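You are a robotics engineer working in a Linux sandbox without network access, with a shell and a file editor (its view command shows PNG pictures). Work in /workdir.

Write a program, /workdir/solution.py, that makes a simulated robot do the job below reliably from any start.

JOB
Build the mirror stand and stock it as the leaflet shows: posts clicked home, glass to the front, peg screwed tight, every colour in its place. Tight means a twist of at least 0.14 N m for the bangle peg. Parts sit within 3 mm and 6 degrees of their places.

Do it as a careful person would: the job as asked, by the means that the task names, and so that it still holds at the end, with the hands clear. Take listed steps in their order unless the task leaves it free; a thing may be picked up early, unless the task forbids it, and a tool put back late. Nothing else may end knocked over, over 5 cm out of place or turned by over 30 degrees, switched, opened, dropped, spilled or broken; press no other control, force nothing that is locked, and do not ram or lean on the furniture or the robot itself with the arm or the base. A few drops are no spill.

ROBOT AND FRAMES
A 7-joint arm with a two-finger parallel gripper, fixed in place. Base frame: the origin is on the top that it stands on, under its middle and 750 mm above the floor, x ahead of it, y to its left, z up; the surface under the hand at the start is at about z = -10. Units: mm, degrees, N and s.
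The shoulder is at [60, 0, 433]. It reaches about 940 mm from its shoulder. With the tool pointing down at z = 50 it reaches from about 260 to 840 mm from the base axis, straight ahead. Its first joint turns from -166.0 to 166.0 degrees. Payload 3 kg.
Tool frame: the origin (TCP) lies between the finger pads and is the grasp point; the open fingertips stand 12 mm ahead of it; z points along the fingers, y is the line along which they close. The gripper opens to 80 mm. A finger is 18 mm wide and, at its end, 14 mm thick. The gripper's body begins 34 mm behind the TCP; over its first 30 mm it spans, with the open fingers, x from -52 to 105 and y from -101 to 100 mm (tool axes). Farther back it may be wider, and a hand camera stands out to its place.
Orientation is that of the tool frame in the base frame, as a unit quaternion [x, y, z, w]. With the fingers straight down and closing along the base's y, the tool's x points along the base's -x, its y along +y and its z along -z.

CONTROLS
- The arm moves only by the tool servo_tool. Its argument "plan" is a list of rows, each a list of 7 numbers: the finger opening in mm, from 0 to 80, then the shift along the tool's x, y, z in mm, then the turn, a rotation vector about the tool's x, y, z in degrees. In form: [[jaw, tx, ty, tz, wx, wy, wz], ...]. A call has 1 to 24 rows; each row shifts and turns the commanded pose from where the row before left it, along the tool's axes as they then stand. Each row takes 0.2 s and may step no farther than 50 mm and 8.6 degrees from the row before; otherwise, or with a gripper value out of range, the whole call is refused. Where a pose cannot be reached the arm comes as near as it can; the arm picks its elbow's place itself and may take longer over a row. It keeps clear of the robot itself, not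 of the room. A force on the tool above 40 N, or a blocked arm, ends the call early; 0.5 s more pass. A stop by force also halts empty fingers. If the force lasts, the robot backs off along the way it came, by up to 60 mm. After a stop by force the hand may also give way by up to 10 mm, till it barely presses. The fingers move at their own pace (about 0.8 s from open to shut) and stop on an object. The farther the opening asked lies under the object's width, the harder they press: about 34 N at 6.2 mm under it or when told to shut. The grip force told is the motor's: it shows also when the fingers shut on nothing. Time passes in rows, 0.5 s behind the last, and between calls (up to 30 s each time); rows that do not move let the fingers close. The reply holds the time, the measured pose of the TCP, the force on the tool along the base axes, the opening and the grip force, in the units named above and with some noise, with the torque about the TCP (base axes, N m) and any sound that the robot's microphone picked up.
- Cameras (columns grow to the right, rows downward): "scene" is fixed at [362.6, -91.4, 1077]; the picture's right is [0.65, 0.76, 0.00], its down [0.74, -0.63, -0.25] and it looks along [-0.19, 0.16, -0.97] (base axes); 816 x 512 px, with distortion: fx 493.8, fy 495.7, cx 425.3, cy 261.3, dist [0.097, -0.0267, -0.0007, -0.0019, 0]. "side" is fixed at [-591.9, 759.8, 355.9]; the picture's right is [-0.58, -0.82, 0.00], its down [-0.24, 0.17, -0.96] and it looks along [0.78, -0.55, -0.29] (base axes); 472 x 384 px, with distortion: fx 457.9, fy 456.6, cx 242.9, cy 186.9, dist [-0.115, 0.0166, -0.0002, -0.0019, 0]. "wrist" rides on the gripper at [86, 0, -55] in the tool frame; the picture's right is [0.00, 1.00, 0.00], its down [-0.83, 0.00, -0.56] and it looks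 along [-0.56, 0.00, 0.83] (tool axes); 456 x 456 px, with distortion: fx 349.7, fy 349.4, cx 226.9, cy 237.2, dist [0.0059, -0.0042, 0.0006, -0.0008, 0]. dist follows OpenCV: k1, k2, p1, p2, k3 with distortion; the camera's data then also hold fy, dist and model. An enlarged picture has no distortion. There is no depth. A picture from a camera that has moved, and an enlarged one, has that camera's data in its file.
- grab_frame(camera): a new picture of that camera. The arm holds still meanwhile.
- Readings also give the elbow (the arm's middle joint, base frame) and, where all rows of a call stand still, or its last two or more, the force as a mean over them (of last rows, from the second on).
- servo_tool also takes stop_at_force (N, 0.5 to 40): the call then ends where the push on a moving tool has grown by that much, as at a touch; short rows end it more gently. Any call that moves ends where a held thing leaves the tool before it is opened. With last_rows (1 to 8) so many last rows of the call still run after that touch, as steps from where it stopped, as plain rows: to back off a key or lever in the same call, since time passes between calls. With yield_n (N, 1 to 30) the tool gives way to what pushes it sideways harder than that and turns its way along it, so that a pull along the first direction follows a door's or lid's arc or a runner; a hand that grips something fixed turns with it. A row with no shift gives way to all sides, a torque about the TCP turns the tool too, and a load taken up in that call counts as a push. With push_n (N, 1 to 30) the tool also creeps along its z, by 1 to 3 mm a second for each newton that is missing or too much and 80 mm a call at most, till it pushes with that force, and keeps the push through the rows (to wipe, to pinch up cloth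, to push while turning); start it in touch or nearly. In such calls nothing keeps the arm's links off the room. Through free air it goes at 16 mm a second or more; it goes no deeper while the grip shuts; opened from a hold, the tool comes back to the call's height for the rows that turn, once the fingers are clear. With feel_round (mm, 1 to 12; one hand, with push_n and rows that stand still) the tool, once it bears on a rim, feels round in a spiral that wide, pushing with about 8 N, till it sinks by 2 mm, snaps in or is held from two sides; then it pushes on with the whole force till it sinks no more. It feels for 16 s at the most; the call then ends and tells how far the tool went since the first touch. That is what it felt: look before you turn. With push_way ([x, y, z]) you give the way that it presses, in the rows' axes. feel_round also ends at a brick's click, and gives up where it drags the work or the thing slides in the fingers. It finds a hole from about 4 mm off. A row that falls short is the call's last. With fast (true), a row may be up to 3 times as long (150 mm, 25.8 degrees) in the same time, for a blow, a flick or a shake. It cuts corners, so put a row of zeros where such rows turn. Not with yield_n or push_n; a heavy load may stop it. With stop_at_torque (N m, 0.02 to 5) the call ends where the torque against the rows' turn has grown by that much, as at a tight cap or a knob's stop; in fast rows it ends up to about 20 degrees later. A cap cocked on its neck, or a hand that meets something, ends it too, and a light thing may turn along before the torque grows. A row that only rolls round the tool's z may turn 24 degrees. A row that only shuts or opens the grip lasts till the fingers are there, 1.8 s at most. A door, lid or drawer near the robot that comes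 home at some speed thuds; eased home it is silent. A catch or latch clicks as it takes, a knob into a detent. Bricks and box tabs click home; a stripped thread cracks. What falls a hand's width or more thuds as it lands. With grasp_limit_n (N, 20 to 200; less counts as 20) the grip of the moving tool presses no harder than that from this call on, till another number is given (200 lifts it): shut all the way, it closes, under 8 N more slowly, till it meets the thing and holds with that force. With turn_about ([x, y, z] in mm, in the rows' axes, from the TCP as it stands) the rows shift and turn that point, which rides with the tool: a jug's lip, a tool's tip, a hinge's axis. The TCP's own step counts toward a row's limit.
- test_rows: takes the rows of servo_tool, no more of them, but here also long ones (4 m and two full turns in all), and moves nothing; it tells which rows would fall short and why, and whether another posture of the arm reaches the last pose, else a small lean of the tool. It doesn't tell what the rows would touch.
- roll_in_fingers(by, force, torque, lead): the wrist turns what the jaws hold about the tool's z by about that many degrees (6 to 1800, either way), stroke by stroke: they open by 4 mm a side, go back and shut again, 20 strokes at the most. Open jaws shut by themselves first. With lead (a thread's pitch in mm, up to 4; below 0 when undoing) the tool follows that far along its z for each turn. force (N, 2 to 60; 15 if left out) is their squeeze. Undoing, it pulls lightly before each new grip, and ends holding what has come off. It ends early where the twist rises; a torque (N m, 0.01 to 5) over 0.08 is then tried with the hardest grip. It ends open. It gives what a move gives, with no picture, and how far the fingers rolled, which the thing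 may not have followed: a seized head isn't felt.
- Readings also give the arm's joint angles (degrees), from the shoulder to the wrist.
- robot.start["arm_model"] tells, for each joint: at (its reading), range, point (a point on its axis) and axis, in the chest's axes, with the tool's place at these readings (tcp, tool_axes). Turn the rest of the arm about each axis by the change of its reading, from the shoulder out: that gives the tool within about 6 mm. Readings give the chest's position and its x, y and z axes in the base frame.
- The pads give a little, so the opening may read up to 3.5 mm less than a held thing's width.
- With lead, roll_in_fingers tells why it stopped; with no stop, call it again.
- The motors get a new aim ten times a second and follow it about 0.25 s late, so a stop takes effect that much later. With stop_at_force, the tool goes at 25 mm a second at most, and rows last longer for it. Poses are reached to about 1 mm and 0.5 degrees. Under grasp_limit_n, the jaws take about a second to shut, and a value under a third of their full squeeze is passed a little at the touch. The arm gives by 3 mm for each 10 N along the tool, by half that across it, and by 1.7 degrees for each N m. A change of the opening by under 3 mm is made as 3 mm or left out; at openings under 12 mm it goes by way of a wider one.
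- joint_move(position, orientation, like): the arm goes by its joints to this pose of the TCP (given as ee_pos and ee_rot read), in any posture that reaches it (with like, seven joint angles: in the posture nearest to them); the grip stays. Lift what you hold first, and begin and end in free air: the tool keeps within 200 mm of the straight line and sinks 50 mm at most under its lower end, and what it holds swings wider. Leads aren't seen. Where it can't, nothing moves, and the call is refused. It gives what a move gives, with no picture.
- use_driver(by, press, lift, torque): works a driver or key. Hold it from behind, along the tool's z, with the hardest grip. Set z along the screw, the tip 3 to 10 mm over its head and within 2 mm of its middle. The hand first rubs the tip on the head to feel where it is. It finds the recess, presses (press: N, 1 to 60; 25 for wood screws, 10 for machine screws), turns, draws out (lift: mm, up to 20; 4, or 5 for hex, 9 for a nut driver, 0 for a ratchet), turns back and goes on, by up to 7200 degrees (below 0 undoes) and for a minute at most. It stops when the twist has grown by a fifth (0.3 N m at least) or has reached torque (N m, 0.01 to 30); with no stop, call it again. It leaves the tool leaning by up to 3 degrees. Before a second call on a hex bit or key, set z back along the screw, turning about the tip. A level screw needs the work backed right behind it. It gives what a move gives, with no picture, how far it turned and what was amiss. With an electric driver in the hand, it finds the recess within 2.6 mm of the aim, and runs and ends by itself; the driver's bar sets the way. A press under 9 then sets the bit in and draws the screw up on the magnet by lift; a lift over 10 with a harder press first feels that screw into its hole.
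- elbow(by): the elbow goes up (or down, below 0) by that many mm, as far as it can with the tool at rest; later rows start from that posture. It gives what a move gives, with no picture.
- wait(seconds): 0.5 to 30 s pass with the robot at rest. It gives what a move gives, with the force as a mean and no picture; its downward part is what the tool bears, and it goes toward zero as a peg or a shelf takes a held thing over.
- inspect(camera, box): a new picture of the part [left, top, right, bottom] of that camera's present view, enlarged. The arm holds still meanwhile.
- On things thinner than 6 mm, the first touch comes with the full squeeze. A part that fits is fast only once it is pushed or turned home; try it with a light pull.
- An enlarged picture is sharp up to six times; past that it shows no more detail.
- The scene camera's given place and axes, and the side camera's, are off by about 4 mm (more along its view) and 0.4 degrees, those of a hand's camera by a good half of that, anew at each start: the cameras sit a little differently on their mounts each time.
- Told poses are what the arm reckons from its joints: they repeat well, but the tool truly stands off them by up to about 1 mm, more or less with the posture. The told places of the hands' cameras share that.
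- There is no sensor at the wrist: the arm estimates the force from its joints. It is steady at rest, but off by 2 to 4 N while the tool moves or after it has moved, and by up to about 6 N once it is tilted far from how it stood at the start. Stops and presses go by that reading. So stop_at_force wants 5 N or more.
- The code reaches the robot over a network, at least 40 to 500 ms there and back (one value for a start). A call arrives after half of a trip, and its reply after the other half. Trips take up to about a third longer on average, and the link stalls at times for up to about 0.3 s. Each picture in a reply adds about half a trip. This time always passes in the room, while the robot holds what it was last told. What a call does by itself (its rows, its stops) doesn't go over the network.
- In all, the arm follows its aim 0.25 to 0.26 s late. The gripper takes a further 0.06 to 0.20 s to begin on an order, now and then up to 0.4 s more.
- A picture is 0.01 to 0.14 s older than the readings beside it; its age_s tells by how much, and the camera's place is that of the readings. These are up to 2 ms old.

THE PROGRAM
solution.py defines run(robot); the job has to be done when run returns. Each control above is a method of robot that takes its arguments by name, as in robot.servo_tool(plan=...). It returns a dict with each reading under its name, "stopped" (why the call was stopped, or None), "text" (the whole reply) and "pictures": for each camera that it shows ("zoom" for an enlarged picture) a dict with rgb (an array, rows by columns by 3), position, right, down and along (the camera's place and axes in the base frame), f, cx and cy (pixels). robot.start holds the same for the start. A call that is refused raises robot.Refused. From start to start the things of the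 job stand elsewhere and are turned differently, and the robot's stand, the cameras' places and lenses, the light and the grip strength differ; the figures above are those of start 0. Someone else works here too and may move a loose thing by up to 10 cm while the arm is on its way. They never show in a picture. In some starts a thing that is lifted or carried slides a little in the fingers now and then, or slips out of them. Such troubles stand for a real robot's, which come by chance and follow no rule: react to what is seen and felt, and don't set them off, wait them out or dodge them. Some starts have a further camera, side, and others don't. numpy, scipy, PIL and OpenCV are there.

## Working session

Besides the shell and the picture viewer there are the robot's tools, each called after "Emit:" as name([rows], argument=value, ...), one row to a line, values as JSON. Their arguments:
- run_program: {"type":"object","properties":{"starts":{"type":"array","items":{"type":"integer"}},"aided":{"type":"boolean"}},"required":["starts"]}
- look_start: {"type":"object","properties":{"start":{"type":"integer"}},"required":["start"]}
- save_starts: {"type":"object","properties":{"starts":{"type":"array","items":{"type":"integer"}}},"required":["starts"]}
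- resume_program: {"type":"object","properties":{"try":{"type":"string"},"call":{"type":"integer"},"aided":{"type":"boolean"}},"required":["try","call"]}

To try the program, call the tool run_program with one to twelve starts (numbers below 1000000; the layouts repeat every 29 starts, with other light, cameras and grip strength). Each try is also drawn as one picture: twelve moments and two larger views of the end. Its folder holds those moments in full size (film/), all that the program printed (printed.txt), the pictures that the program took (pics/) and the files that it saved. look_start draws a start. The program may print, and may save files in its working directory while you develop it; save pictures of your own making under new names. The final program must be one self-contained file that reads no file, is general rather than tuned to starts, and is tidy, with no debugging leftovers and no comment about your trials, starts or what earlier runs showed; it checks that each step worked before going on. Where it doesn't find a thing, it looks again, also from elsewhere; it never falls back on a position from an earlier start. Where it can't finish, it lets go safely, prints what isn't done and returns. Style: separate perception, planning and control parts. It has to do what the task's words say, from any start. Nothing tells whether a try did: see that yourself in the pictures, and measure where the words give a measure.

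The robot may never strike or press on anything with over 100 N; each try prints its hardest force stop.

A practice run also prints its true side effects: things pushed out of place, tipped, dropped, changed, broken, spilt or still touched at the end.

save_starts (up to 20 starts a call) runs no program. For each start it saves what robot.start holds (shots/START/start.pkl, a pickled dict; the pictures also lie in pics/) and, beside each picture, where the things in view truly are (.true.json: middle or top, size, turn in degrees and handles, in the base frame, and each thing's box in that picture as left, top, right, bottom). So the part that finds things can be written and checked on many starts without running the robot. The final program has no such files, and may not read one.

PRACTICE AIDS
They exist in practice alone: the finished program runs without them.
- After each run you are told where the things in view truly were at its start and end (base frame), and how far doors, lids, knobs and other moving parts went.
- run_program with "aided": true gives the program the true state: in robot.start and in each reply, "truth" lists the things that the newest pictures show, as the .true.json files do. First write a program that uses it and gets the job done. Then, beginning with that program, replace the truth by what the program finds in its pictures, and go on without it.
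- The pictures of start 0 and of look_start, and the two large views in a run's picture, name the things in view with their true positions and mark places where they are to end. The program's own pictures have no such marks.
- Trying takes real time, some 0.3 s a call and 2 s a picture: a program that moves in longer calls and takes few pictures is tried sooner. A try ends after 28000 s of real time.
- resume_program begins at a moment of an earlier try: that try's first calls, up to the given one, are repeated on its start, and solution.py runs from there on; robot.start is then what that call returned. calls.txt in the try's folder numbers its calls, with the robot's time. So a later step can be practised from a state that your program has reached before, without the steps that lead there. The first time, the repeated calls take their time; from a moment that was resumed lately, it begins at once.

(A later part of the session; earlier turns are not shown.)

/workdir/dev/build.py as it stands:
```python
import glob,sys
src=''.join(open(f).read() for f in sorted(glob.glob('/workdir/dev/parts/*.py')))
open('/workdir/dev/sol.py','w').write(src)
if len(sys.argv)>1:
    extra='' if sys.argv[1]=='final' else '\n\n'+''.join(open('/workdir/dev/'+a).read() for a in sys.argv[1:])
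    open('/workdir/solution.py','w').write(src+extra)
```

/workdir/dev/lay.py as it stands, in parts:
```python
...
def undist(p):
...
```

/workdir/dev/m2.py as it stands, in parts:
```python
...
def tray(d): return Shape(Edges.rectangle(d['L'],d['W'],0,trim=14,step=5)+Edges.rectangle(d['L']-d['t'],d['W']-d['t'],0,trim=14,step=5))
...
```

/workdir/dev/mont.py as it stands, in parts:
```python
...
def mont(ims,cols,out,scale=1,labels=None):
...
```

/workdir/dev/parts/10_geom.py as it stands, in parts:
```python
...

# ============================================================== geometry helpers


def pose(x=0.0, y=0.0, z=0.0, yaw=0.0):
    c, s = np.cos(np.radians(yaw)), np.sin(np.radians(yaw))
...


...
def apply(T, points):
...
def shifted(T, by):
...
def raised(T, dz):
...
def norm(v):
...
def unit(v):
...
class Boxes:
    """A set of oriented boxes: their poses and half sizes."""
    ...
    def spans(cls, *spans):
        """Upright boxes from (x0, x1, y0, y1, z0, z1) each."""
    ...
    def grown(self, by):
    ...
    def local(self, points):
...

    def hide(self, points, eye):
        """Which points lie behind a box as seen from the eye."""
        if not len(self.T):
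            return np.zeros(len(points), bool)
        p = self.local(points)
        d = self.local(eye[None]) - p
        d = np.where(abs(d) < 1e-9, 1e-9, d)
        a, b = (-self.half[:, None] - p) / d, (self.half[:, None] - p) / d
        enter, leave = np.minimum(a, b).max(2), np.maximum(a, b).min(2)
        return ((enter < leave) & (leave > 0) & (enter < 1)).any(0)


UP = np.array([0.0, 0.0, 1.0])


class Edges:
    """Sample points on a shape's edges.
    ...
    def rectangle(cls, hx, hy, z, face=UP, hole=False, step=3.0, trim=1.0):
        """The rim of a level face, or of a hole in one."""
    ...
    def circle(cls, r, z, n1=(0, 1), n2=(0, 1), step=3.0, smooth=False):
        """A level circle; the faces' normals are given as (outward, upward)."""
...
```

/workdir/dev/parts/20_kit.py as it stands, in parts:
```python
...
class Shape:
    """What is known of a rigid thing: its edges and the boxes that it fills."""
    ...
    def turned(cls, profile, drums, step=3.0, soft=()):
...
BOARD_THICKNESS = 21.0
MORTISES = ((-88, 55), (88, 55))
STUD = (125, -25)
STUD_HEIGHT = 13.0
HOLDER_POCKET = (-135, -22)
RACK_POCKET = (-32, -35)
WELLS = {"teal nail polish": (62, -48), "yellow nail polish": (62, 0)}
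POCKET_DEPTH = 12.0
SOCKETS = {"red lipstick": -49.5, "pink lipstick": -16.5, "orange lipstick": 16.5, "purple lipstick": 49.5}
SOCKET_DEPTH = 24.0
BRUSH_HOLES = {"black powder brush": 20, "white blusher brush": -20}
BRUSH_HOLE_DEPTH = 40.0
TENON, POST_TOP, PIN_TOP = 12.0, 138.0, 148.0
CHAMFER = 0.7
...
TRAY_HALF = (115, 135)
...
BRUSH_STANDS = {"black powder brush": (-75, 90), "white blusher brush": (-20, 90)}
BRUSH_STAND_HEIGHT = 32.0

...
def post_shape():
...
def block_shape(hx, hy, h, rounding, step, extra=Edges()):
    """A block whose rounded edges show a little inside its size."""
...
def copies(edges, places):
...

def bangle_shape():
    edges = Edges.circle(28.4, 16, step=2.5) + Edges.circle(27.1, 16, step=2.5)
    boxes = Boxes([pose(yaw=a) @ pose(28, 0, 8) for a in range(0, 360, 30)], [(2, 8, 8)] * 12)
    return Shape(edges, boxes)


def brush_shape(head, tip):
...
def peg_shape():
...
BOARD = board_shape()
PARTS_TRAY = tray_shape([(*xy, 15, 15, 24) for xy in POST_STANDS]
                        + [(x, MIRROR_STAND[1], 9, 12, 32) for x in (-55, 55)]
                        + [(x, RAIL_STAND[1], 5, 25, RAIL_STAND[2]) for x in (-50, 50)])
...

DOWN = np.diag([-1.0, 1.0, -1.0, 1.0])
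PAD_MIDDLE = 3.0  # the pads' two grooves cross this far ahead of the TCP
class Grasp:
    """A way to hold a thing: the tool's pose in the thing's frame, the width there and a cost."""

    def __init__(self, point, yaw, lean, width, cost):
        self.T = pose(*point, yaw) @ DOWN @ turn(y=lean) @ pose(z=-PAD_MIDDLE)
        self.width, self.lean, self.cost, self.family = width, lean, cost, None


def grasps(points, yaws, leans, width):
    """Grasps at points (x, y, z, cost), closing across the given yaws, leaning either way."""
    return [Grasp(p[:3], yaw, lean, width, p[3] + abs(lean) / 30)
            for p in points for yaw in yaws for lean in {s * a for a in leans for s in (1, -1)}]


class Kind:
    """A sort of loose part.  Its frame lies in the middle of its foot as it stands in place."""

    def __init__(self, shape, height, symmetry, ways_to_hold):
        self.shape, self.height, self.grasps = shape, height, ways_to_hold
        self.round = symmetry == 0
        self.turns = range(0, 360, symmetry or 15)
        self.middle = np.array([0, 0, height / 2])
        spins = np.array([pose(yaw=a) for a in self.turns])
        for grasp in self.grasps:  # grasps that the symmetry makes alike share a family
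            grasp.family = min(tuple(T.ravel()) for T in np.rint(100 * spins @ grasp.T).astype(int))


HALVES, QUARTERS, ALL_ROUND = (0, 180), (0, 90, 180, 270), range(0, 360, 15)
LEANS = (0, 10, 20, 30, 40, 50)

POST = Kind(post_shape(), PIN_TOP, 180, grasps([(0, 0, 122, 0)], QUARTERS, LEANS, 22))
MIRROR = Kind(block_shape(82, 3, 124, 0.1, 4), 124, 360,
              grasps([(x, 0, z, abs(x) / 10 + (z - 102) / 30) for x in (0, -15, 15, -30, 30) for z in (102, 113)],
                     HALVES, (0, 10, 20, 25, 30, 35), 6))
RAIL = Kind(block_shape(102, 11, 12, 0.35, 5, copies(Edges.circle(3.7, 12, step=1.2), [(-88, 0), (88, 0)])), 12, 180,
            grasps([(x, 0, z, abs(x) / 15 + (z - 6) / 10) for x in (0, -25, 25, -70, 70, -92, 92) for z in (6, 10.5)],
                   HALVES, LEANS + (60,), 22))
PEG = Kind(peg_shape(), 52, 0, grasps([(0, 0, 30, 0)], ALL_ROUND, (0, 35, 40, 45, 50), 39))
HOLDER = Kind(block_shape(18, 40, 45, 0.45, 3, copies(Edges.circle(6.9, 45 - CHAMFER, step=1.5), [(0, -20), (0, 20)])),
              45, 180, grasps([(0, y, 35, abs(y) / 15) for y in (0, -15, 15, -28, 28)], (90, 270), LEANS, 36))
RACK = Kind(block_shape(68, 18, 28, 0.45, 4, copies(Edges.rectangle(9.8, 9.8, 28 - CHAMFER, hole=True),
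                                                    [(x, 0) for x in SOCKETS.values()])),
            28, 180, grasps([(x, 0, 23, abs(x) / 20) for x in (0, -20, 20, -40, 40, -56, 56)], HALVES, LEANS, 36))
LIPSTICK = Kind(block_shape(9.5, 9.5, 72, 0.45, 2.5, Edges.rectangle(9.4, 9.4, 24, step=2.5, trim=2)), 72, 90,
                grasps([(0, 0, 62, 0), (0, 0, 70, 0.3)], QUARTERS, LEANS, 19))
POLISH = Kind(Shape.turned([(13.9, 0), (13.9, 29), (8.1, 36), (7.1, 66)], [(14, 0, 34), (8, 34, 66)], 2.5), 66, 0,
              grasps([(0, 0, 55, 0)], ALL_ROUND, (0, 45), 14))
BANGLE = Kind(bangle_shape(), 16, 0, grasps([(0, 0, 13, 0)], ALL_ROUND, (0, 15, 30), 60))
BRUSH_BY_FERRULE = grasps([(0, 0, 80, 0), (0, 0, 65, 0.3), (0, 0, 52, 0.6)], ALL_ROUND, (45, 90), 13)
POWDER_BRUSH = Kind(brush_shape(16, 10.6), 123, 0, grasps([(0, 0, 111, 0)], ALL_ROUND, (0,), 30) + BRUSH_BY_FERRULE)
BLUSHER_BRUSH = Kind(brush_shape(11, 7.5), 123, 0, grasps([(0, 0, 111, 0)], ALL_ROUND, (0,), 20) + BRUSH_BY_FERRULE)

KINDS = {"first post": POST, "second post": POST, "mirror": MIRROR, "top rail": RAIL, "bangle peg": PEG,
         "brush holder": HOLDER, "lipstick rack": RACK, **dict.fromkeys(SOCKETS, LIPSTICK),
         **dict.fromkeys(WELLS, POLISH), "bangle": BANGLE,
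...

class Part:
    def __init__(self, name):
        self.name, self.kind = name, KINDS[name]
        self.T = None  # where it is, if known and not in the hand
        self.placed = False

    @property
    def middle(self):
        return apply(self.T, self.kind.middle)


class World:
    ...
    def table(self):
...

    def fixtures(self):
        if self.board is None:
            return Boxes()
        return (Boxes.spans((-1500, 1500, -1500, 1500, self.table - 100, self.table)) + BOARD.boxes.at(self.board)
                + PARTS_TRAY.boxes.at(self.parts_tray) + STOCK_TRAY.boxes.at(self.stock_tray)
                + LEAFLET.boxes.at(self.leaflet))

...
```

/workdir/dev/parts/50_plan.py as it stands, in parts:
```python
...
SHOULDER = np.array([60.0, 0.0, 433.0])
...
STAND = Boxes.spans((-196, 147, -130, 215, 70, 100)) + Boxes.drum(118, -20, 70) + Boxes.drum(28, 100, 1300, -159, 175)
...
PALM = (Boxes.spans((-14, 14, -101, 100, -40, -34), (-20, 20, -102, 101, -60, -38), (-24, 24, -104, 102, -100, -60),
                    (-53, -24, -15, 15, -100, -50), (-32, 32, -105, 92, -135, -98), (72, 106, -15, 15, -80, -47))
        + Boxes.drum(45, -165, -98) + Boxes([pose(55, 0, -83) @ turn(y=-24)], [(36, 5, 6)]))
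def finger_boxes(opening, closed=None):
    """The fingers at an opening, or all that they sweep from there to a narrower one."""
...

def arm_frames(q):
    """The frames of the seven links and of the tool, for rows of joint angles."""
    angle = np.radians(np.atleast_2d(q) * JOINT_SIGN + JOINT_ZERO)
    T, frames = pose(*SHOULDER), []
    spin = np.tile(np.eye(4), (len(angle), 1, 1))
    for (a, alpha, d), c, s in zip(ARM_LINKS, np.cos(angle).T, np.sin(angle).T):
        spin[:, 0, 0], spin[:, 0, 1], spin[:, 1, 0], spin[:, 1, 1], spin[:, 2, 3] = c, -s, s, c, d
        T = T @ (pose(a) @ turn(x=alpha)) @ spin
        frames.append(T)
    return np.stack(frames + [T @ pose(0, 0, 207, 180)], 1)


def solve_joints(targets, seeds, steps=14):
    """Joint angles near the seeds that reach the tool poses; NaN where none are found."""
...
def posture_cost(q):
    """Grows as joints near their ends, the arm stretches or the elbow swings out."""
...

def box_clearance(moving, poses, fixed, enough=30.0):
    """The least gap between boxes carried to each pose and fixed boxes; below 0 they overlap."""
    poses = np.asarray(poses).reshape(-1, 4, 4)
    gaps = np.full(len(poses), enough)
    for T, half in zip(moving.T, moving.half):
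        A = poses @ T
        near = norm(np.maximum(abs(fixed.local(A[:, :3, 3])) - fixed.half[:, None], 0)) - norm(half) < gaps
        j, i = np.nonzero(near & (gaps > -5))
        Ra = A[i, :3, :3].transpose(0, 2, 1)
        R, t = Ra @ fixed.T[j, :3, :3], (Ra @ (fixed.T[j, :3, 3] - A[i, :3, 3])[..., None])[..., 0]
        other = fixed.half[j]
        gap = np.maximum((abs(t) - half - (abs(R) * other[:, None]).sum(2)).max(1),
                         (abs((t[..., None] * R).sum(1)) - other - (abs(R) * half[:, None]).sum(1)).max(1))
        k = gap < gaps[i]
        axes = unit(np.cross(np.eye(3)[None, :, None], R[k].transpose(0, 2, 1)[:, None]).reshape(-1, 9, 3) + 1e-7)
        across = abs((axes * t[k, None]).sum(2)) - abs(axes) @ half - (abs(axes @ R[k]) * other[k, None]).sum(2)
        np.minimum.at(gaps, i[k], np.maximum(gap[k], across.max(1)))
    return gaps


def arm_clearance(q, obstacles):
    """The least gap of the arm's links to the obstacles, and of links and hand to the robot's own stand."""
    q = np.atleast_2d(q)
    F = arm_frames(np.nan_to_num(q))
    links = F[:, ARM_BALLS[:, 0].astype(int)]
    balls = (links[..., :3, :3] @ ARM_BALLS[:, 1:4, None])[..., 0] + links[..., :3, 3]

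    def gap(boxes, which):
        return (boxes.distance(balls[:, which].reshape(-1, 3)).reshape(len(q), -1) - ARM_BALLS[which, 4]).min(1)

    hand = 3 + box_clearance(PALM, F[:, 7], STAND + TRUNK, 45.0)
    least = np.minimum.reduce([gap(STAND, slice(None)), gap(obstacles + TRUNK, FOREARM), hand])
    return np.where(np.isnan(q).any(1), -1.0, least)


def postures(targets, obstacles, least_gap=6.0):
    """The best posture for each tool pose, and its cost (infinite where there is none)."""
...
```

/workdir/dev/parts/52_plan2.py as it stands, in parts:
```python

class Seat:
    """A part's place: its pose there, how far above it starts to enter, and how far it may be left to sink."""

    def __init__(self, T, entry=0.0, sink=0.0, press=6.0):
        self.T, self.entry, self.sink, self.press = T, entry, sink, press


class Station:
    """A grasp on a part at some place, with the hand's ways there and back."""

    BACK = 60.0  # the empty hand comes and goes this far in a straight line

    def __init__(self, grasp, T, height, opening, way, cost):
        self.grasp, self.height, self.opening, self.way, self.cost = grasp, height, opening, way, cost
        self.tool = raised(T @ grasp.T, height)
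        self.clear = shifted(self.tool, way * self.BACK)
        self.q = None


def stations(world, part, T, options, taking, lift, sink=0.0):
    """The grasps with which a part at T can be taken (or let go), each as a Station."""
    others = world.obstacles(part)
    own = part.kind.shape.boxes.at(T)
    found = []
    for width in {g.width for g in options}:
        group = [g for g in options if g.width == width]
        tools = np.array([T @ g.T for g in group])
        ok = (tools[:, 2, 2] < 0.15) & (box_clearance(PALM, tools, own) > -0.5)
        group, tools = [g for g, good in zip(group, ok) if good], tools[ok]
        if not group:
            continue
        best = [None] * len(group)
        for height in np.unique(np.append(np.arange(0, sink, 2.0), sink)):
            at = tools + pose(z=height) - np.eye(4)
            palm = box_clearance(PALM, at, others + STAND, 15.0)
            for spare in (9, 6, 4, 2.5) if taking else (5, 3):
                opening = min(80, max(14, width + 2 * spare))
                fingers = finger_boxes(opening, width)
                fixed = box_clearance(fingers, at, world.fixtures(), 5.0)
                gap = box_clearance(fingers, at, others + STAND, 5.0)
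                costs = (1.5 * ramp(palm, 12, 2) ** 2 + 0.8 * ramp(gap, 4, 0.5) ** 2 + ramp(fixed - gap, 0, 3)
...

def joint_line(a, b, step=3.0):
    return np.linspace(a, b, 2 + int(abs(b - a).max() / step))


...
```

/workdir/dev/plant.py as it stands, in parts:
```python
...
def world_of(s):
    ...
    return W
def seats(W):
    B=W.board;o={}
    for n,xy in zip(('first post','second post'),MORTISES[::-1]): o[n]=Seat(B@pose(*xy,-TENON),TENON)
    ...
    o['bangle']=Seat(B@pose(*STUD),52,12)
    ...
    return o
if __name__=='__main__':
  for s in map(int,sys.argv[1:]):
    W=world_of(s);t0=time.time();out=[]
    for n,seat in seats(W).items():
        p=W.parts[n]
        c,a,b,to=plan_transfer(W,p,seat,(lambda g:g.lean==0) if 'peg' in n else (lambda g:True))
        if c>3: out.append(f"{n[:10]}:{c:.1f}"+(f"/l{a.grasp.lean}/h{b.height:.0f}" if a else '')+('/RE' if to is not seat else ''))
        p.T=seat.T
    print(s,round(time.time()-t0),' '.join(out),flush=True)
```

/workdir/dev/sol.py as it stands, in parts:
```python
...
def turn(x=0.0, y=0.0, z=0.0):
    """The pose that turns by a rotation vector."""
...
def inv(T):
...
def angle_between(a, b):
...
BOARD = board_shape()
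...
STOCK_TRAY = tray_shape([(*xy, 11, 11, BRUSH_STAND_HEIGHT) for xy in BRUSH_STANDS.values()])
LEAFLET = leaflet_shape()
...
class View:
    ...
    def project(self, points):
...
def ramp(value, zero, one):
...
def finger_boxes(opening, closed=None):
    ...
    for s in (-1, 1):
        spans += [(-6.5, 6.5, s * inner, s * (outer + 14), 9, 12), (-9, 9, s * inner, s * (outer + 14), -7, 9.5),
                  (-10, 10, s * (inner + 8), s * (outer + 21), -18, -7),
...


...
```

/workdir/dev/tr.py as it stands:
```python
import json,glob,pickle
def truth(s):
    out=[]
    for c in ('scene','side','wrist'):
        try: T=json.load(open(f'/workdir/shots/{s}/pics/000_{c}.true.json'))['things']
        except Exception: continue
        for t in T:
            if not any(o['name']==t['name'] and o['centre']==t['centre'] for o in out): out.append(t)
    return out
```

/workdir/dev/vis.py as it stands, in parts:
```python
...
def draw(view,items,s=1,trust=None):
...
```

```bash
cd /workdir/dev && python3 - <<'E'
p='/workdir/dev/parts/52_plan2.py';s=open(p).read()
a=s.index('class Seat');b=s.index('def joint_line')
s=s[:a]+'''class Seat:
    """A place for a part: its pose there, how far above it starts to enter, and how far it may be left to sink."""

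    def __init__(self, T, entry=0.0, sink=0.0, press=0.0):
        self.T, self.entry, self.sink, self.press = T, entry, sink, press


HOVER = 12.0  # height over a seat's entry at which a part is clear of it
BACK = 60.0  # the hand comes and goes this far in a straight line


class Station:
    """A grasp on a part at some place: the tool's pose, posture and opening, and where the empty hand is clear."""

    def __init__(self, grasp, tool, height, opening, way, q, cost):
        self.grasp, self.tool, self.height, self.opening, self.q, self.cost = grasp, tool, height, opening, q, cost
        self.clear = shifted(tool, way * BACK)


def slid(poses, by):
    poses = np.array(poses)
    poses[..., :3, 3] += by
    return poses


def swept_clearance(moving, poses, by, fixed, enough=3.0):
    stops = np.concatenate([slid(poses, by * t) for t in (0.12, 0.3, 0.52, 0.76, 1)])
    return box_clearance(moving, stops, fixed, enough).reshape(5, -1).min(0)


def finger_room(tools, width, seat, taking, own, others, fixtures):
    """For each tool pose the best height over the seat and finger opening, with a cost."""
    best = np.tile([np.inf, 0, 0], (len(tools), 1))
    spares = (9, 6, 4, 2.8) if taking else (5, 2.8)
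    openings = [min(80, max(14, width + 2 * spare)) for spare in spares]
    fit = [box_clearance(finger_boxes(opening), tools, own, 2.0) > 0.2 for opening in openings]
    for height in np.unique(np.append(np.arange(0, seat.sink, 2.0), seat.sink)):
        at = slid(tools, UP * height)
        palm = np.zeros(len(at))
        hopeful = best[:, 0] > height / 12 + 0.15
        palm[hopeful] = box_clearance(PALM, at[hopeful], others, 12.0)
        for spare, opening, fits in zip(spares, openings, fit):
            cost = 1.5 * ramp(palm, 12, 2) ** 2 + height / 12 + (6 / spare ** 2 if taking else 0.3 / spare)
            k = np.flatnonzero((palm > 2) & fits & (cost < best[:, 0]))
            fingers = finger_boxes(opening, width)
            gap, fixed = (box_clearance(fingers, at[k], boxes, 5.0) for boxes in (others, fixtures))
            cost = cost[k] + 0.8 * ramp(gap, 4, 0.5) ** 2 + ramp(fixed - gap, 0, 3)
            better = (gap > 0.5) & (cost < best[k, 0])
            best[k[better]] = np.column_stack([cost[better], np.tile((height, opening), (better.sum(), 1))])
    return best.T


def free_ways(tools, hand, own, others):
    """For each tool pose a direction in which the hand gets clear; NaN where there is none."""
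    ways = np.full((len(tools), 3), np.nan)
    for up in (0, 1, 100, -0.3):
        k = np.flatnonzero(np.isnan(ways[:, 0]))
        way = unit(up * UP - tools[k, :3, 2])
        free = ((swept_clearance(hand, tools[k], way * BACK, others) > 0.5)
                & (swept_clearance(hand, tools[k], way * BACK, own) > -0.5))
        ways[k[free]] = way[free]
    return ways


def stations(world, part, seat, options, taking):
    """The grasps with which a part can be taken from a seat, or let go there."""
    obstacles = world.obstacles(part)
    others = (obstacles + STAND).within(seat.T[:3, 3], 400)
    own = part.kind.shape.boxes.at(seat.T)
    found = []
    for width in {g.width for g in options}:
        group = np.array([g for g in options if g.width == width])
        tools = np.array([seat.T @ g.T for g in group])
        k = (tools[:, 2, 2] < 0.15) & (abs(tools[:, 2, 1]) < 0.4)
        group, tools = group[k], tools[k]
        costs, heights, openings = finger_room(tools, width, seat, taking, own, others, world.fixtures() + STAND)
        for opening in np.unique(openings[np.isfinite(costs)]):
            k = np.flatnonzero(np.isfinite(costs) & (openings == opening))
            at, rise = slid(tools[k], UP * heights[k, None]), UP * (seat.entry + HOVER - heights[k, None])
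            ways = free_ways(at, PALM + finger_boxes(opening), own, others)
            free = ~np.isnan(ways[:, 0]) & (swept_clearance(PALM + finger_boxes(width), at, rise, others) > 0.5)
            if free.any():
                k, at, rise, ways = k[free], at[free], rise[free], ways[free]
                q, extra = postures_through(at, (ways * BACK, rise), obstacles)
                extra += costs[k] + 3 * abs(at[:, 2, 1]) + [g.cost / 2 for g in group[k]]
                found += [Station(*row) for row in zip(group[k], at, heights[k], openings[k], ways, q, extra)
                          if np.isfinite(row[-1])]
    return found


def postures_through(tools, shifts, obstacles):
    """Postures at the tool poses from which the arm can also go by each of the shifts, and their costs."""
    ends = [tools] + [slid(tools, by) for by in shifts]
    best, cost = np.full((len(tools), 7), np.nan), np.full(len(tools), np.inf)
    k = np.arange(len(tools))
    for first in ends:
        seed, least = postures(first[k], obstacles)
        k, seed, least = k[np.isfinite(least)], seed[np.isfinite(least)], least[np.isfinite(least)]
        if len(k):
            qs = [solve_joints(end[k], seed) for end in ends]
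            trial = np.max([least] + [np.where(arm_clearance(q, obstacles) > 5, posture_cost(q), np.inf) for q in qs], 0)
            better = trial < cost[k]
            best[k[better]], cost[k[better]] = qs[0][better], trial[better]
            k = k[trial > least + 1]
        if not len(k):
            break
    return best, cost


def cheapest_pair(takes, gives):
    cheapest = {s.grasp.family: s for s in sorted(gives, key=lambda s: -s.cost)}
    pairs = [(a.cost + cheapest[a.grasp.family].cost, a, cheapest[a.grasp.family])
             for a in takes if a.grasp.family in cheapest]
    return min(pairs, key=lambda pair: pair[0], default=(np.inf, None, None))


def related(kind, found):
    families = {s.grasp.family for s in found}
    return [g for g in kind.grasps if g.family in families]


def present_seat(part, T):
    """The seat that a part at T has to be lifted out of."""
    return Seat(T, part.kind.stand if T[2, 2] > 0.9 else 0.0)


def free_places(world, part, attitudes):
    """Seats on the table, tray or board where a part has room, handiest first."""
    places = [world.parts_tray @ pose(x, y) for x in (-70, 0, 70) for y in (-48, 0, 48)]
    places += [world.board @ pose(x, y, -BOARD_THICKNESS) for x in range(-550, 551, 100) for y in (-125, -215, -305)]
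    places += [world.board @ pose(x, y) for x, y in ((-50, 12), (10, 12), (135, 20), (-140, 48), (0, 30))]
    places = np.array([T @ A for T in places for A in attitudes])
    room = box_clearance(part.kind.shape.boxes, slid(places, 12 * UP), world.obstacles(part) + STAND)
    level = box_clearance(part.kind.shape.boxes.grown(1.0), slid(places, 3.5 * UP), world.fixtures())
    places = sorted(places[(room > 9) & (level > 0) & world.over_table(places[:, :3, 3])],
                    key=lambda T: abs(norm(T[:2, 3] - SHOULDER[:2]) - 430) + 0.3 * norm(T[:3, 3] - part.middle))
    return [Seat(T, 0.0, 1.0) for T in places]


def resting_places(world, part):
    """Seats where a part can be stood upright in order to take it anew."""
    if part.name in BRUSH_STANDS:
        seats = [Seat(world.stock_tray @ pose(*xy), BRUSH_STAND_HEIGHT, 14.0) for xy in BRUSH_STANDS.values()]
        taken = [p.T[:3, 3] for p in world.parts.values() if p is not part and p.T is not None]
        return [seat for seat in seats if norm(np.array(taken) - seat.T[:3, 3]).min() > 15]
    if part.kind.stand:
        return []
    return free_places(world, part, [pose(yaw=a) for a in ((0,) if part.kind.round else (0, 45, 90, 135))])[:12]


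DETOUR = 5.0  # the cost of setting a part down on its way


def plan_transfer(world, part, T, seat, gives):
    """How to take a part at T, and where to let go: at its seat, or first upright at a resting place."""
    kind = part.kind
    takes = stations(world, part, present_seat(part, T), kind.grasps, True)
    best = (*cheapest_pair(takes, gives), seat)
    if takes and gives:
        least = DETOUR + min(s.cost for s in takes) + min(s.cost for s in gives)
        for rest in resting_places(world, part) if best[0] > least + 1.5 else ():
            cost, take, give = cheapest_pair(takes, stations(world, part, rest, related(kind, takes), False))
            if cost + DETOUR < best[0]:
                cost += DETOUR + cheapest_pair(stations(world, part, rest, related(kind, gives), True), gives)[0]
                best = min(best, (cost, take, give, rest), key=lambda plan: plan[0])
            if best[0] < least + 2.5:
                break
    return best, takes


def plan_move(world, part, seat, options):
    """The next move that brings a part toward its seat: (cost, station to take, station to give, seat)."""
    gives = stations(world, part, seat, options, False)
    best, takes = plan_transfer(world, part, part.T, seat, gives)
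    if takes and gives and best[0] > 3 * DETOUR and part.T[2, 2] < 0.5:
        lying = shifted(part.T, -part.middle)
        lying = raised(lying, -part.kind.shape.edges.at(lying).points[:, 2].min())
        for rest in free_places(world, part, [pose(yaw=a) @ lying for a in range(0, 360, 60)])[:18]:
            cost, take, give = cheapest_pair(takes, stations(world, part, rest, related(part.kind, takes), False))
            if cost + DETOUR < best[0]:
                cost += DETOUR + plan_transfer(world, part, rest.T, seat, gives)[0][0]
                if cost < best[0]:
                    return cost, take, give, rest
    return best


'''+s[b:]
open(p,'w').write(s)

p='/workdir/dev/parts/10_geom.py';s=open(p).read()
s=s.replace('''    def hide(self, points, eye):''','''    def within(self, point, radius):
        keep = norm(np.maximum(abs(self.local(point[None])[:, 0]) - self.half, 0)) < radius
        return Boxes(self.T[keep], self.half[keep])

    def hide(self, points, eye):''')
open(p,'w').write(s)

p='/workdir/dev/parts/20_kit.py';s=open(p).read()
a=s.index('class Kind');b=s.index('KINDS = ')
s=s[:a]+'''class Kind:
    """A sort of loose part.  Its frame lies in the middle of its foot as it stands in place.

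    It looks the same after a turn by symmetry (0: round); stand is how deep it sits in its holder on the tray.
    """

    def __init__(self, shape, height, symmetry, ways_to_hold, stand=0.0):
        self.shape, self.height, self.stand = shape, height, stand
        clear = box_clearance(PALM, [grasp.T for grasp in ways_to_hold], shape.boxes) > 1.5
        self.grasps = list(itertools.compress(ways_to_hold, clear))
        self.round = symmetry == 0
        self.turns = range(0, 360, symmetry or 15)
        self.middle = np.array([0, 0, height / 2])
        spins = np.array([pose(yaw=a) for a in self.turns])
        for grasp in self.grasps:  # grasps that the symmetry makes alike share a family
            grasp.family = min(T.tobytes() for T in np.rint(100 * spins @ grasp.T + 0.01).astype(int))


HALVES, CROSSWISE, QUARTERS, ALL_ROUND = (0, 180), (90, 270), (0, 90, 180, 270), range(0, 360, 15)
LEANS = (0, 7, 14, 22, 30, 40, 50)

POST = Kind(post_shape(), PIN_TOP, 180, grasps([(0, 0, 122, 0)], QUARTERS, LEANS, 22), POST_STAND_HEIGHT)
MIRROR = Kind(block_shape(82, 3, 124, 0.1, 4), 124, 360,
              grasps([(x, 0, z, abs(x) / 10 + (z - 102) / 30) for x in (0, -15, 15, -30, 30) for z in (102, 113)],
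                     HALVES, (0, 10, 20, 25, 30, 35), 6), MIRROR_STAND_HEIGHT)
RAIL = Kind(block_shape(102, 11, 12, 0.35, 5, copies(Edges.circle(3.7, 12, step=1.2), [(-88, 0), (88, 0)])), 12, 180,
            grasps([(x, 0, z, abs(x) / 15 + (z - 6) / 10) for x in (0, -25, 25, -70, 70, -93, 93) for z in (6, 10.5)],
                   HALVES, LEANS + (56,), 22))
PEG = Kind(peg_shape(), 52, 0, grasps([(0, 0, 30, 0)], ALL_ROUND, (0, 35, 40, 45, 50), 39)
           + grasps([(0, 0, 24, -2)], ALL_ROUND, (70, 90, 110), 39))
HOLDER = Kind(block_shape(18, 40, 45, 0.45, 3, copies(Edges.circle(6.9, 45 - CHAMFER, step=1.5), [(0, -20), (0, 20)])),
              45, 180, grasps([(0, y, z, abs(y) / 15 + (z - 36) / 10) for y in (0, -15, 15, -30, 30) for z in (36, 44)],
                              CROSSWISE, LEANS + (60,), 36))
RACK = Kind(rack_shape(), 28, 180,
            grasps([(x, 0, z, abs(x) / 20 + (z - 22) / 10) for x in (0, -20, 20, -40, 40, -58, 58) for z in (22, 28)],
                   HALVES, LEANS, 36)
            + grasps([(x, 0, z, abs(x) / 20 + (z - 22) / 5) for x in (0, -33, 33) for z in (22, 28)],
                     CROSSWISE, (0,), 13.4))
LIPSTICK = Kind(block_shape(9.5, 9.5, 72, 0.45, 2.5, Edges.rectangle(9.4, 9.4, 24, step=2.5, trim=2)), 72, 90,
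                grasps([(0, 0, 62, 0), (0, 0, 68, 0.3)], QUARTERS, LEANS, 19))
POLISH = Kind(Shape.turned([(13.9, 0), (13.9, 29), (8.1, 36), (7.1, 66)], [(14, 0, 34), (7.5, 34, 66)], 2.5), 66, 0,
              grasps([(0, 0, 57, 0)], ALL_ROUND, (0, 45), 14))
BANGLE = Kind(bangle_shape(), 16, 0, grasps([(0, 0, 12, 0), (0, 0, 15, 0.4)], ALL_ROUND, (0, 15, 30, 45), 60))
BY_HANDLE = grasps([(0, 0, 80, 0), (0, 0, 65, 0.3), (0, 0, 50, 0.6)], ALL_ROUND, (45, 90), 13)
POWDER_BRUSH = Kind(brush_shape(16, 10.6), 123, 0, grasps([(0, 0, 111, 0)], ALL_ROUND, (0,), 30) + BY_HANDLE,
                    BRUSH_STAND_HEIGHT)
BLUSHER_BRUSH = Kind(brush_shape(11, 7.5), 123, 0, grasps([(0, 0, 111, 0)], ALL_ROUND, (0,), 20) + BY_HANDLE,
                     BRUSH_STAND_HEIGHT)

'''+s[b:]
s=s.replace('''def bangle_shape():''','''def rack_shape():
    sockets = copies(Edges.rectangle(9.8, 9.8, 28 - CHAMFER, hole=True), [(x, 0) for x in SOCKETS.values()])
    shape = block_shape(68, 18, 28, 0.45, 4, sockets)
    walls = [(x - 6.7, x + 6.7) for x in (-33, 0, 33)] + [(-68, -59.3), (59.3, 68)]
    shape.boxes = Boxes.spans((-68, 68, 9.8, 18, 0, 28), (-68, 68, -18, -9.8, 0, 28), *[(*x, -18, 18, 0, 28) for x in walls])
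    return shape


def bangle_shape():''')
s=s.replace("BRUSH_STAND_HEIGHT = 32.0","POST_STAND_HEIGHT, MIRROR_STAND_HEIGHT, BRUSH_STAND_HEIGHT = 24.0, 32.0, 32.0").replace("15, 15, 24)","15, 15, POST_STAND_HEIGHT)").replace("9, 12, 32)","9, 12, MIRROR_STAND_HEIGHT)")
s=s.replace('''    def fixtures(self):''','''    def over_table(self, points):
        """Which points lie within the spread of things that stand on the table."""
        feet = [apply(T, np.array([(x, y, 0) for x in (-1, 1) for y in (-1, 1)]) * (*TRAY_HALF, 0))
                for T in (self.parts_tray, self.stock_tray)] + [np.zeros((1, 3))]
        hull = cv2.convexHull(np.vstack(feet)[:, :2].astype(np.float32))
        return np.array([cv2.pointPolygonTest(hull, (float(x), float(y)), False) > 0 for x, y, _ in points])

    def fixtures(self):''')
# move hand shapes + box_clearance before the kit
q='/workdir/dev/parts/50_plan.py';t=open(q).read()
a=t.index('STAND = ');b=t.index('def arm_frames');hand=t[a:b];t=t[:a]+'\n\n'+t[b:]
a=t.index('def box_clearance');b=t.index('def arm_clearance');bc=t[a:b];t=t[:a]+t[b:]
open(q,'w').write(t)
s=s.replace("DOWN = np.diag","# The robot's stand and trunk in the base frame, and its hand in the tool's frame.\n"+hand+"DOWN = np.diag")
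open(p,'w').write(s)
p='/workdir/dev/parts/10_geom.py';s=open(p).read()
s=s.replace("UP = np.array([0.0, 0.0, 1.0])\n\n\n",bc).replace("# ============================================================== geometry helpers\n","# ============================================================== geometry helpers\n\nUP = np.array([0.0, 0.0, 1.0])\n")
open(p,'w').write(s)
p='/workdir/dev/plant.py';s=open(p).read()
s=s[:s.index("if __name__")].replace("24,15)","24,16)")+'''if __name__=='__main__':
  for s in map(int,sys.argv[1:]):
    W=world_of(s);t0=time.time();out=[];S=seats(W)
    for step in (['first post','second post'],['mirror'],['top rail'],['bangle peg'],['brush holder','lipstick rack'],list(SOCKETS),['yellow nail polish','teal nail polish','bangle'],list(BRUSH_HOLES)):
      while step:
        plans=[]
        for n in step:
            p=W.parts[n];opt=[g for g in p.kind.grasps if g.lean==0 or 'peg' not in n]
            plans.append((plan_move(W,p,S[n],opt),n,opt))
            if plans[-1][0][0]<6: break
        (c,a,b,to),n,opt=min(plans,key=lambda x:x[0][0]);step.remove(n);p=W.parts[n];seat=S[n]
        if a is None: out.append(f"**{n[:12]}:T{len(stations(W,p,present_seat(p,p.T),p.kind.grasps,True))}G{len(stations(W,p,seat,opt,False))}")
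        elif c>6: out.append(f"{n[:8]}:{c:.0f}/l{a.grasp.lean}"+('/RE' if to is not seat else ''))
        p.T=seat.T
    print(s,round(time.time()-t0),' '.join(out),flush=True)
'''
open(p,'w').write(s)
E
python3 build.py; export OMP_NUM_THREADS=1 OPENBLAS_NUM_THREADS=1; (python3 plant.py $(seq 0 19) > /tmp/a.txt 2>&1 &  python3 plant.py $(seq 20 39) > /tmp/b.txt 2>&1; wait); cat /tmp/a.txt /tmp/b.txt
```

```text
0 8 **lipstick rac:T30G0
1 8 **lipstick rac:T16G0
2 11 bangle p:21/l-50/RE black po:7/l90
3 8 **lipstick rac:T16G0
4 11 **lipstick rac:T208G0 **red lipstick:T98G0 **black powder:T0G31
5 9 bangle p:14/l-90/RE **black powder:T0G24
6 12 black po:8/l90/RE
7 8 top rail:9/l7 black po:7/l90
8 12 bangle p:15/l90/RE
9 14 black po:10/l90/RE
10 8 
11 8 **yellow nail :T34G0
12 8 bangle p:8/l-40/RE
13 9 **top rail:T0G174
14 7 **top rail:T0G167 bangle:7/l-15
15 9 **black powder:T0G36
16 8 
17 8 
18 13 black po:13/l90/RE
19 9 **lipstick rac:T128G0 **black powder:T0G32
20 9 **bangle peg:T0G11 **black powder:T0G32
21 8 top rail:8/l50
22 9 **top rail:T0G174 **black powder:T0G36
23 8 
24 8 
25 11 bangle p:9/l-40/RE **lipstick rac:T238G0 **black powder:T0G34
26 9 bangle p:16/l-50/RE
27 8 **lipstick rac:T88G0
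28 10 brush ho:10/l40/RE **lipstick rac:T91G0 **black powder:T0G33
29 8 
30 8 **lipstick rac:T17G0
31 11 bangle p:20/l-50/RE black po:16/l-90/RE
32 8 **lipstick rac:T17G0
33 9 **black powder:T0G34
34 11 bangle p:10/l-40/RE **lipstick rac:T35G0 purple l:7/l14 **yellow nail :T31G0 **black powder:T0G34
35 8 **top rail:T0G174
36 8 **top rail:T0G169 **lipstick rac:T21G0
37 12 bangle p:15/l90/RE
38 8 top rail:9/l50
39 8 **lipstick rac:T196G0
```

```bash
cd /workdir/dev && cat > t2.py <<'E'
from plant import *
from lay import undist
ims=[];L=[]
for s,n in [(s,'black powder brush') for s in (4,5,15,19,20,22,25,28,33,34)]+[(20,'bangle peg'),(14,'top rail'),(35,'top rail'),(13,'top rail'),(22,'top rail')]:
    P=pickle.load(open(f'../shots/{s}/start.pkl','rb'))['pictures'];W=world_of(s);p=W.parts[n]
    v=undist(P['scene']);im=draw(v,[(p.kind.shape,p.T),(LEAFLET,W.leaflet),(STOCK_TRAY,W.stock_tray),(BOARD,W.board)] if 'brush' in n else [],3)
    u=(v.project(p.middle)*3).astype(int);im=cv2.copyMakeBorder(im,300,300,300,300,0)
    ims.append(im[u[1]+130:u[1]+470,u[0]+130:u[0]+470]);L.append(s)
    print(s,apply(inv(W.stock_tray),p.middle).round(),apply(inv(W.board),p.middle).round(),(inv(W.board)@p.T)[:3,2].round(2))
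mont(ims,5,'v/a.png',labels=L)
E
python3 t2.py
```

```text
4 [-114.  143.    5.] [187. 129. -10.] [-0.98 -0.19  0.09]
5 [-68. 113.  13.] [279. 104.  -2.] [-0.99  0.07  0.12]
15 [-106.   85.   11.] [216.  62.  -4.] [ 0.82 -0.57  0.09]
19 [-104.  125.   11.] [221. 105.  -4.] [-0.51 -0.86  0.02]
20 [-125.  135.    5.] [194. 121. -10.] [-0.9  -0.42  0.09]
22 [-105.  119.   12.] [238.  97.  -3.] [ 0.59  0.81 -0.03]
25 [-106.  156.    5.] [207. 131. -10.] [-0.68 -0.73  0.09]
28 [-49. 113.  11.] [255. 107.  -4.] [-0.99  0.07  0.09]
33 [-113.  143.    6.] [210. 120.  -9.] [-0.98 -0.17  0.09]
34 [-68. 112.  14.] [290.  99.  -1.] [-0.99  0.09  0.12]
20 [-586.  -32.   20.] [-262.  -61.    5.] [0.88 0.47 0.  ]
14 [-661. -161.   14.] [-343. -127.   -1.] [0. 0. 1.]
35 [-488. -230.    0.] [-187. -209.  -15.] [0. 0. 1.]
13 [-623. -101.   14.] [-298. -128.   -1.] [0. 0. 1.]
22 [-627. -173.   14.] [-308. -149.   -1.] [0. 0. 1.]
```

View /workdir/dev/v/a.png

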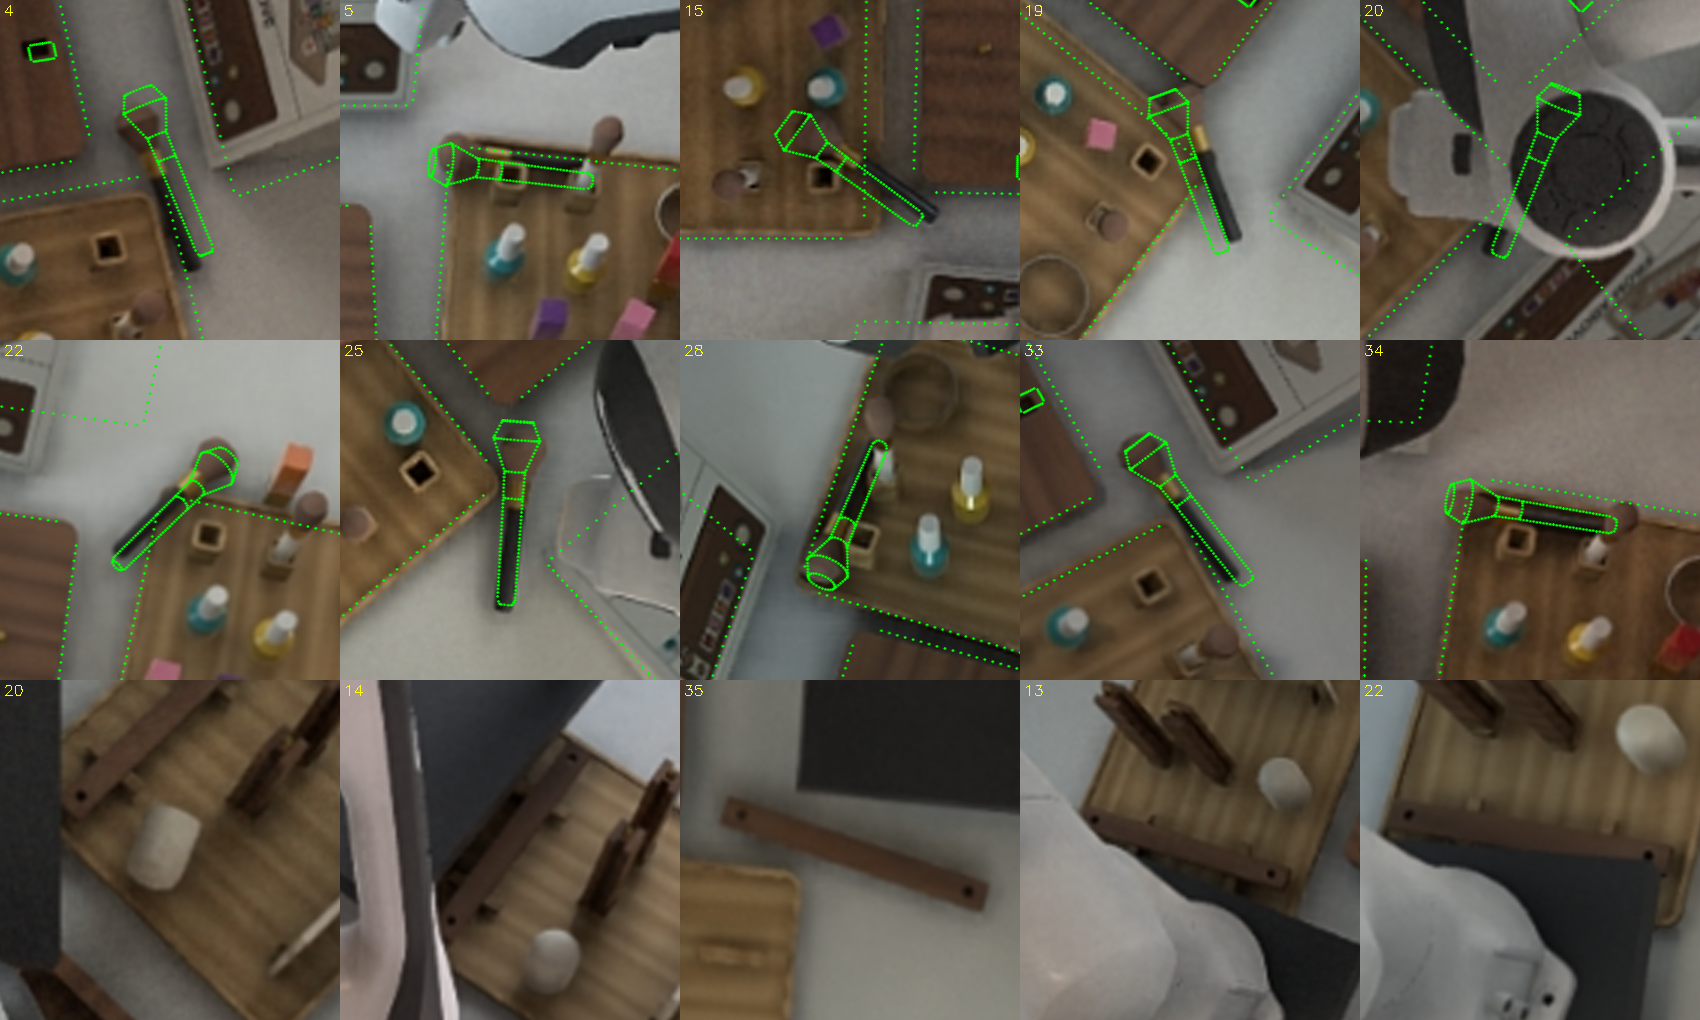

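```bash
cd /workdir/dev && python3 - <<'E'
p='/workdir/dev/parts/20_kit.py';s=open(p).read()
s=s.replace('''    def __init__(self, point, yaw, lean, width, cost):
        self.T = pose(*point, yaw) @ DOWN @ turn(y=lean) @ pose(z=-PAD_MIDDLE)
        self.width, self.lean, self.cost, self.family = width, lean, cost, None


def grasps(points, yaws, leans, width):
    """Grasps at points (x, y, z, cost), closing across the given yaws, leaning either way."""
    return [Grasp(p[:3], yaw, lean, width, p[3] + abs(lean) / 30)
            for p in points for yaw in yaws for lean in {s * a for a in leans for s in (1, -1)}]
''','''    def __init__(self, T, width, cost=0.0):
        self.T, self.width, self.cost, self.family = T, width, cost, None
        self.lean = angle_between(T[:3, 2], -UP)


def grasps(points, yaws, leans, width, roll=0):
    """Grasps at points (x, y, z, cost), closing across the given yaws, leaning either way."""
    return [Grasp(pose(*p[:3], yaw) @ turn(x=roll) @ DOWN @ turn(y=lean) @ pose(z=-PAD_MIDDLE),
                  width, p[3] + abs(lean) / 30)
            for p in points for yaw in yaws for lean in {s * a for a in leans for s in (1, -1)}]
''')
s=s.replace('''(70, 90, 110), 39))''','''(70, 90, 110), 39)
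           + sum((grasps([(0, 0, 26, 3)], ALL_ROUND, (0,), 52, roll) for roll in (-90, 90)), []))''')
s=s.replace('''            + grasps([(x, 0, z, abs(x) / 20 + (z - 22) / 5) for x in (0, -33, 33) for z in (22, 28)],
                     CROSSWISE, (0,), 13.4))''','''            + [grasp for x, wall in ((0, 13.4), (-33, 13.4), (33, 13.4), (-63.65, 8.7), (63.65, 8.7))
               for z, leans in ((22, (0,)), (28, (0, 5)), (30.5, (0, 8, 14)))
               for grasp in grasps([(x, 0, z, abs(x) / 20 + (z - 22) / 3)], CROSSWISE, leans, wall)])''')
s=s.replace("grasps([(0, 0, 57, 0)], ALL_ROUND, (0, 45), 14))","grasps([(0, 0, 57, 0)], ALL_ROUND, (0, 45), 14) + grasps([(0, 0, 57, 2)], ALL_ROUND, (11, 20, 32), 14))")
s=s.replace('''BY_HANDLE = grasps([(0, 0, 80, 0), (0, 0, 65, 0.3), (0, 0, 50, 0.6)], ALL_ROUND, (45, 90), 13)
POWDER_BRUSH = Kind(brush_shape(16, 10.6), 123, 0, grasps([(0, 0, 111, 0)], ALL_ROUND, (0,), 30) + BY_HANDLE,''','''BY_HANDLE = (grasps([(0, 0, z, abs(z - 75) / 30) for z in (80, 65, 50)], ALL_ROUND, (45,), 13)
             + grasps([(0, 0, z, abs(z - 75) / 30 - 2) for z in range(10, 81, 7)], ALL_ROUND, (90,), 13)
             + grasps([(0, 0, z, abs(z - 75) / 30) for z in (12, 40, 70)], ALL_ROUND, (110, 130), 13))
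POWDER_BRUSH = Kind(brush_shape(16, 10.6), 123, 0, grasps([(0, 0, 111, 0)], ALL_ROUND, (0, 60, 90), 30) + BY_HANDLE,''')
s=s.replace("ALL_ROUND, (0,), 20) + BY_HANDLE","ALL_ROUND, (0, 60, 90), 20) + BY_HANDLE")
s=s.replace('''(-6.5, 6.5, s * inner, s * (outer + 14), 9, 12), (-9, 9, s * inner, s * (outer + 14), -7, 9.5),''','''(-6.5, 6.5, s * inner, s * (outer + 14), 9, 12), (-8.8, 8.8, s * inner, s * (outer + 14), -7, 9.5),''')
# seats
q='/workdir/dev/parts/52_plan2.py';t=open(q).read()
a=t.index('class Seat');b=t.index('HOVER =');seat=t[a:b];open(q,'w').write(t[:a]+t[b:])
s=s.replace("class Part:",seat+'''SEATS = {  # in the board's frame
    "first post": Seat(pose(*MORTISES[1], -TENON), TENON, press=30),
    "second post": Seat(pose(*MORTISES[0], -TENON), TENON, press=30),
    "mirror": Seat(pose(0, 55), POST_TOP - TENON, press=10),
    "top rail": Seat(pose(0, 55, POST_TOP - TENON), PIN_TOP - POST_TOP, press=20),
    "bangle peg": Seat(pose(*STUD), STUD_HEIGHT),
    "brush holder": Seat(pose(*HOLDER_POCKET, -POCKET_DEPTH), POCKET_DEPTH, 6),
    "lipstick rack": Seat(pose(*RACK_POCKET, -POCKET_DEPTH), POCKET_DEPTH, 9),
    **{name: Seat(pose(*RACK_POCKET) @ pose(x, 0, 28 - POCKET_DEPTH - SOCKET_DEPTH), SOCKET_DEPTH, 16)
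       for name, x in SOCKETS.items()},
    **{name: Seat(pose(*xy, -POCKET_DEPTH), POCKET_DEPTH, 6) for name, xy in WELLS.items()},
    "bangle": Seat(pose(*STUD), 52, 12),
    **{name: Seat(pose(*HOLDER_POCKET) @ pose(0, y, 45 - POCKET_DEPTH - BRUSH_HOLE_DEPTH), BRUSH_HOLE_DEPTH, 26)
       for name, y in BRUSH_HOLES.items()}}
STEPS = (("first post", "second post"), ("mirror",), ("top rail",), ("bangle peg",), ("lipstick rack", "brush holder"),
         tuple(SOCKETS), ("yellow nail polish", "teal nail polish", "bangle"), tuple(BRUSH_HOLES))


class Part:''')
s=s.replace('''    def over_table(self''','''    def seat(self, part):
        seat = SEATS[part.name]
        return Seat(self.board @ seat.T, seat.entry, seat.sink, seat.press)

    def over_table(self''')
open(p,'w').write(s)
p='/workdir/dev/plant.py';s=open(p).read()
a=s.index("def seats");b=s.index("if __name__")
s=s[:a]+"def seats(W): return {n:W.seat(W.parts[n]) for st in STEPS for n in st}\n"+s[b:]
import re
s=re.sub(r"for step in \(\[.*","for step in map(list,STEPS):",s).replace("g.lean==0","g.lean<1").replace("{a.grasp.lean}","{a.grasp.lean:.0f}")
open(p,'w').write(s)
E
cat > pl.sh <<'E'
cd /workdir/dev; python3 build.py; export OMP_NUM_THREADS=1 OPENBLAS_NUM_THREADS=1
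a=("$@"); n=${#a[@]}; h=$((n/2))
(python3 plant.py ${a[@]:0:$h} > /tmp/a.txt 2>&1 &  python3 plant.py ${a[@]:$h} > /tmp/b.txt 2>&1; wait); cat /tmp/a.txt /tmp/b.txt | awk 'NF>2'
E
bash pl.sh $(seq 0 39)
```

```text
0 12 **lipstick rac:T63G0
1 11 lipstick:11/l5
2 15 bangle p:19/l90/RE
3 12 lipstick:7/l0
4 16 lipstick:8/l0 **red lipstick:T98G0 **black powder:T0G61
5 12 bangle p:14/l90/RE
7 11 top rail:9/l7
8 14 bangle p:17/l90/RE
9 12 black po:8/l90/RE
12 11 bangle p:8/l40/RE
13 11 **top rail:T0G174
14 10 **top rail:T0G167 bangle:7/l15
18 12 black po:10/l90/RE
19 13 **lipstick rac:T141G0 black po:15/l90/RE
20 20 **bangle peg:T6G11 **black powder:T0G64
21 11 top rail:8/l50
22 12 **top rail:T0G174 black po:14/l90
25 16 bangle p:9/l40/RE lipstick:9/l5 **black powder:T0G67
26 14 bangle p:16/l50/RE
27 11 lipstick:7/l0
28 14 lipstick:7/l0 brush ho:10/l40/RE **black powder:T0G70
30 11 **lipstick rac:T51G0
31 14 bangle p:19/l90/RE
32 11 lipstick:8/l0
33 13 **black powder:T0G66
34 13 bangle p:10/l40/RE **lipstick rac:T70G0 purple l:7/l14 yellow n:6/l20
35 11 **top rail:T0G174
36 10 **top rail:T0G169 lipstick:8/l5
37 13 bangle p:17/l90/RE
38 10 top rail:9/l50
39 11 lipstick:7/l0
```

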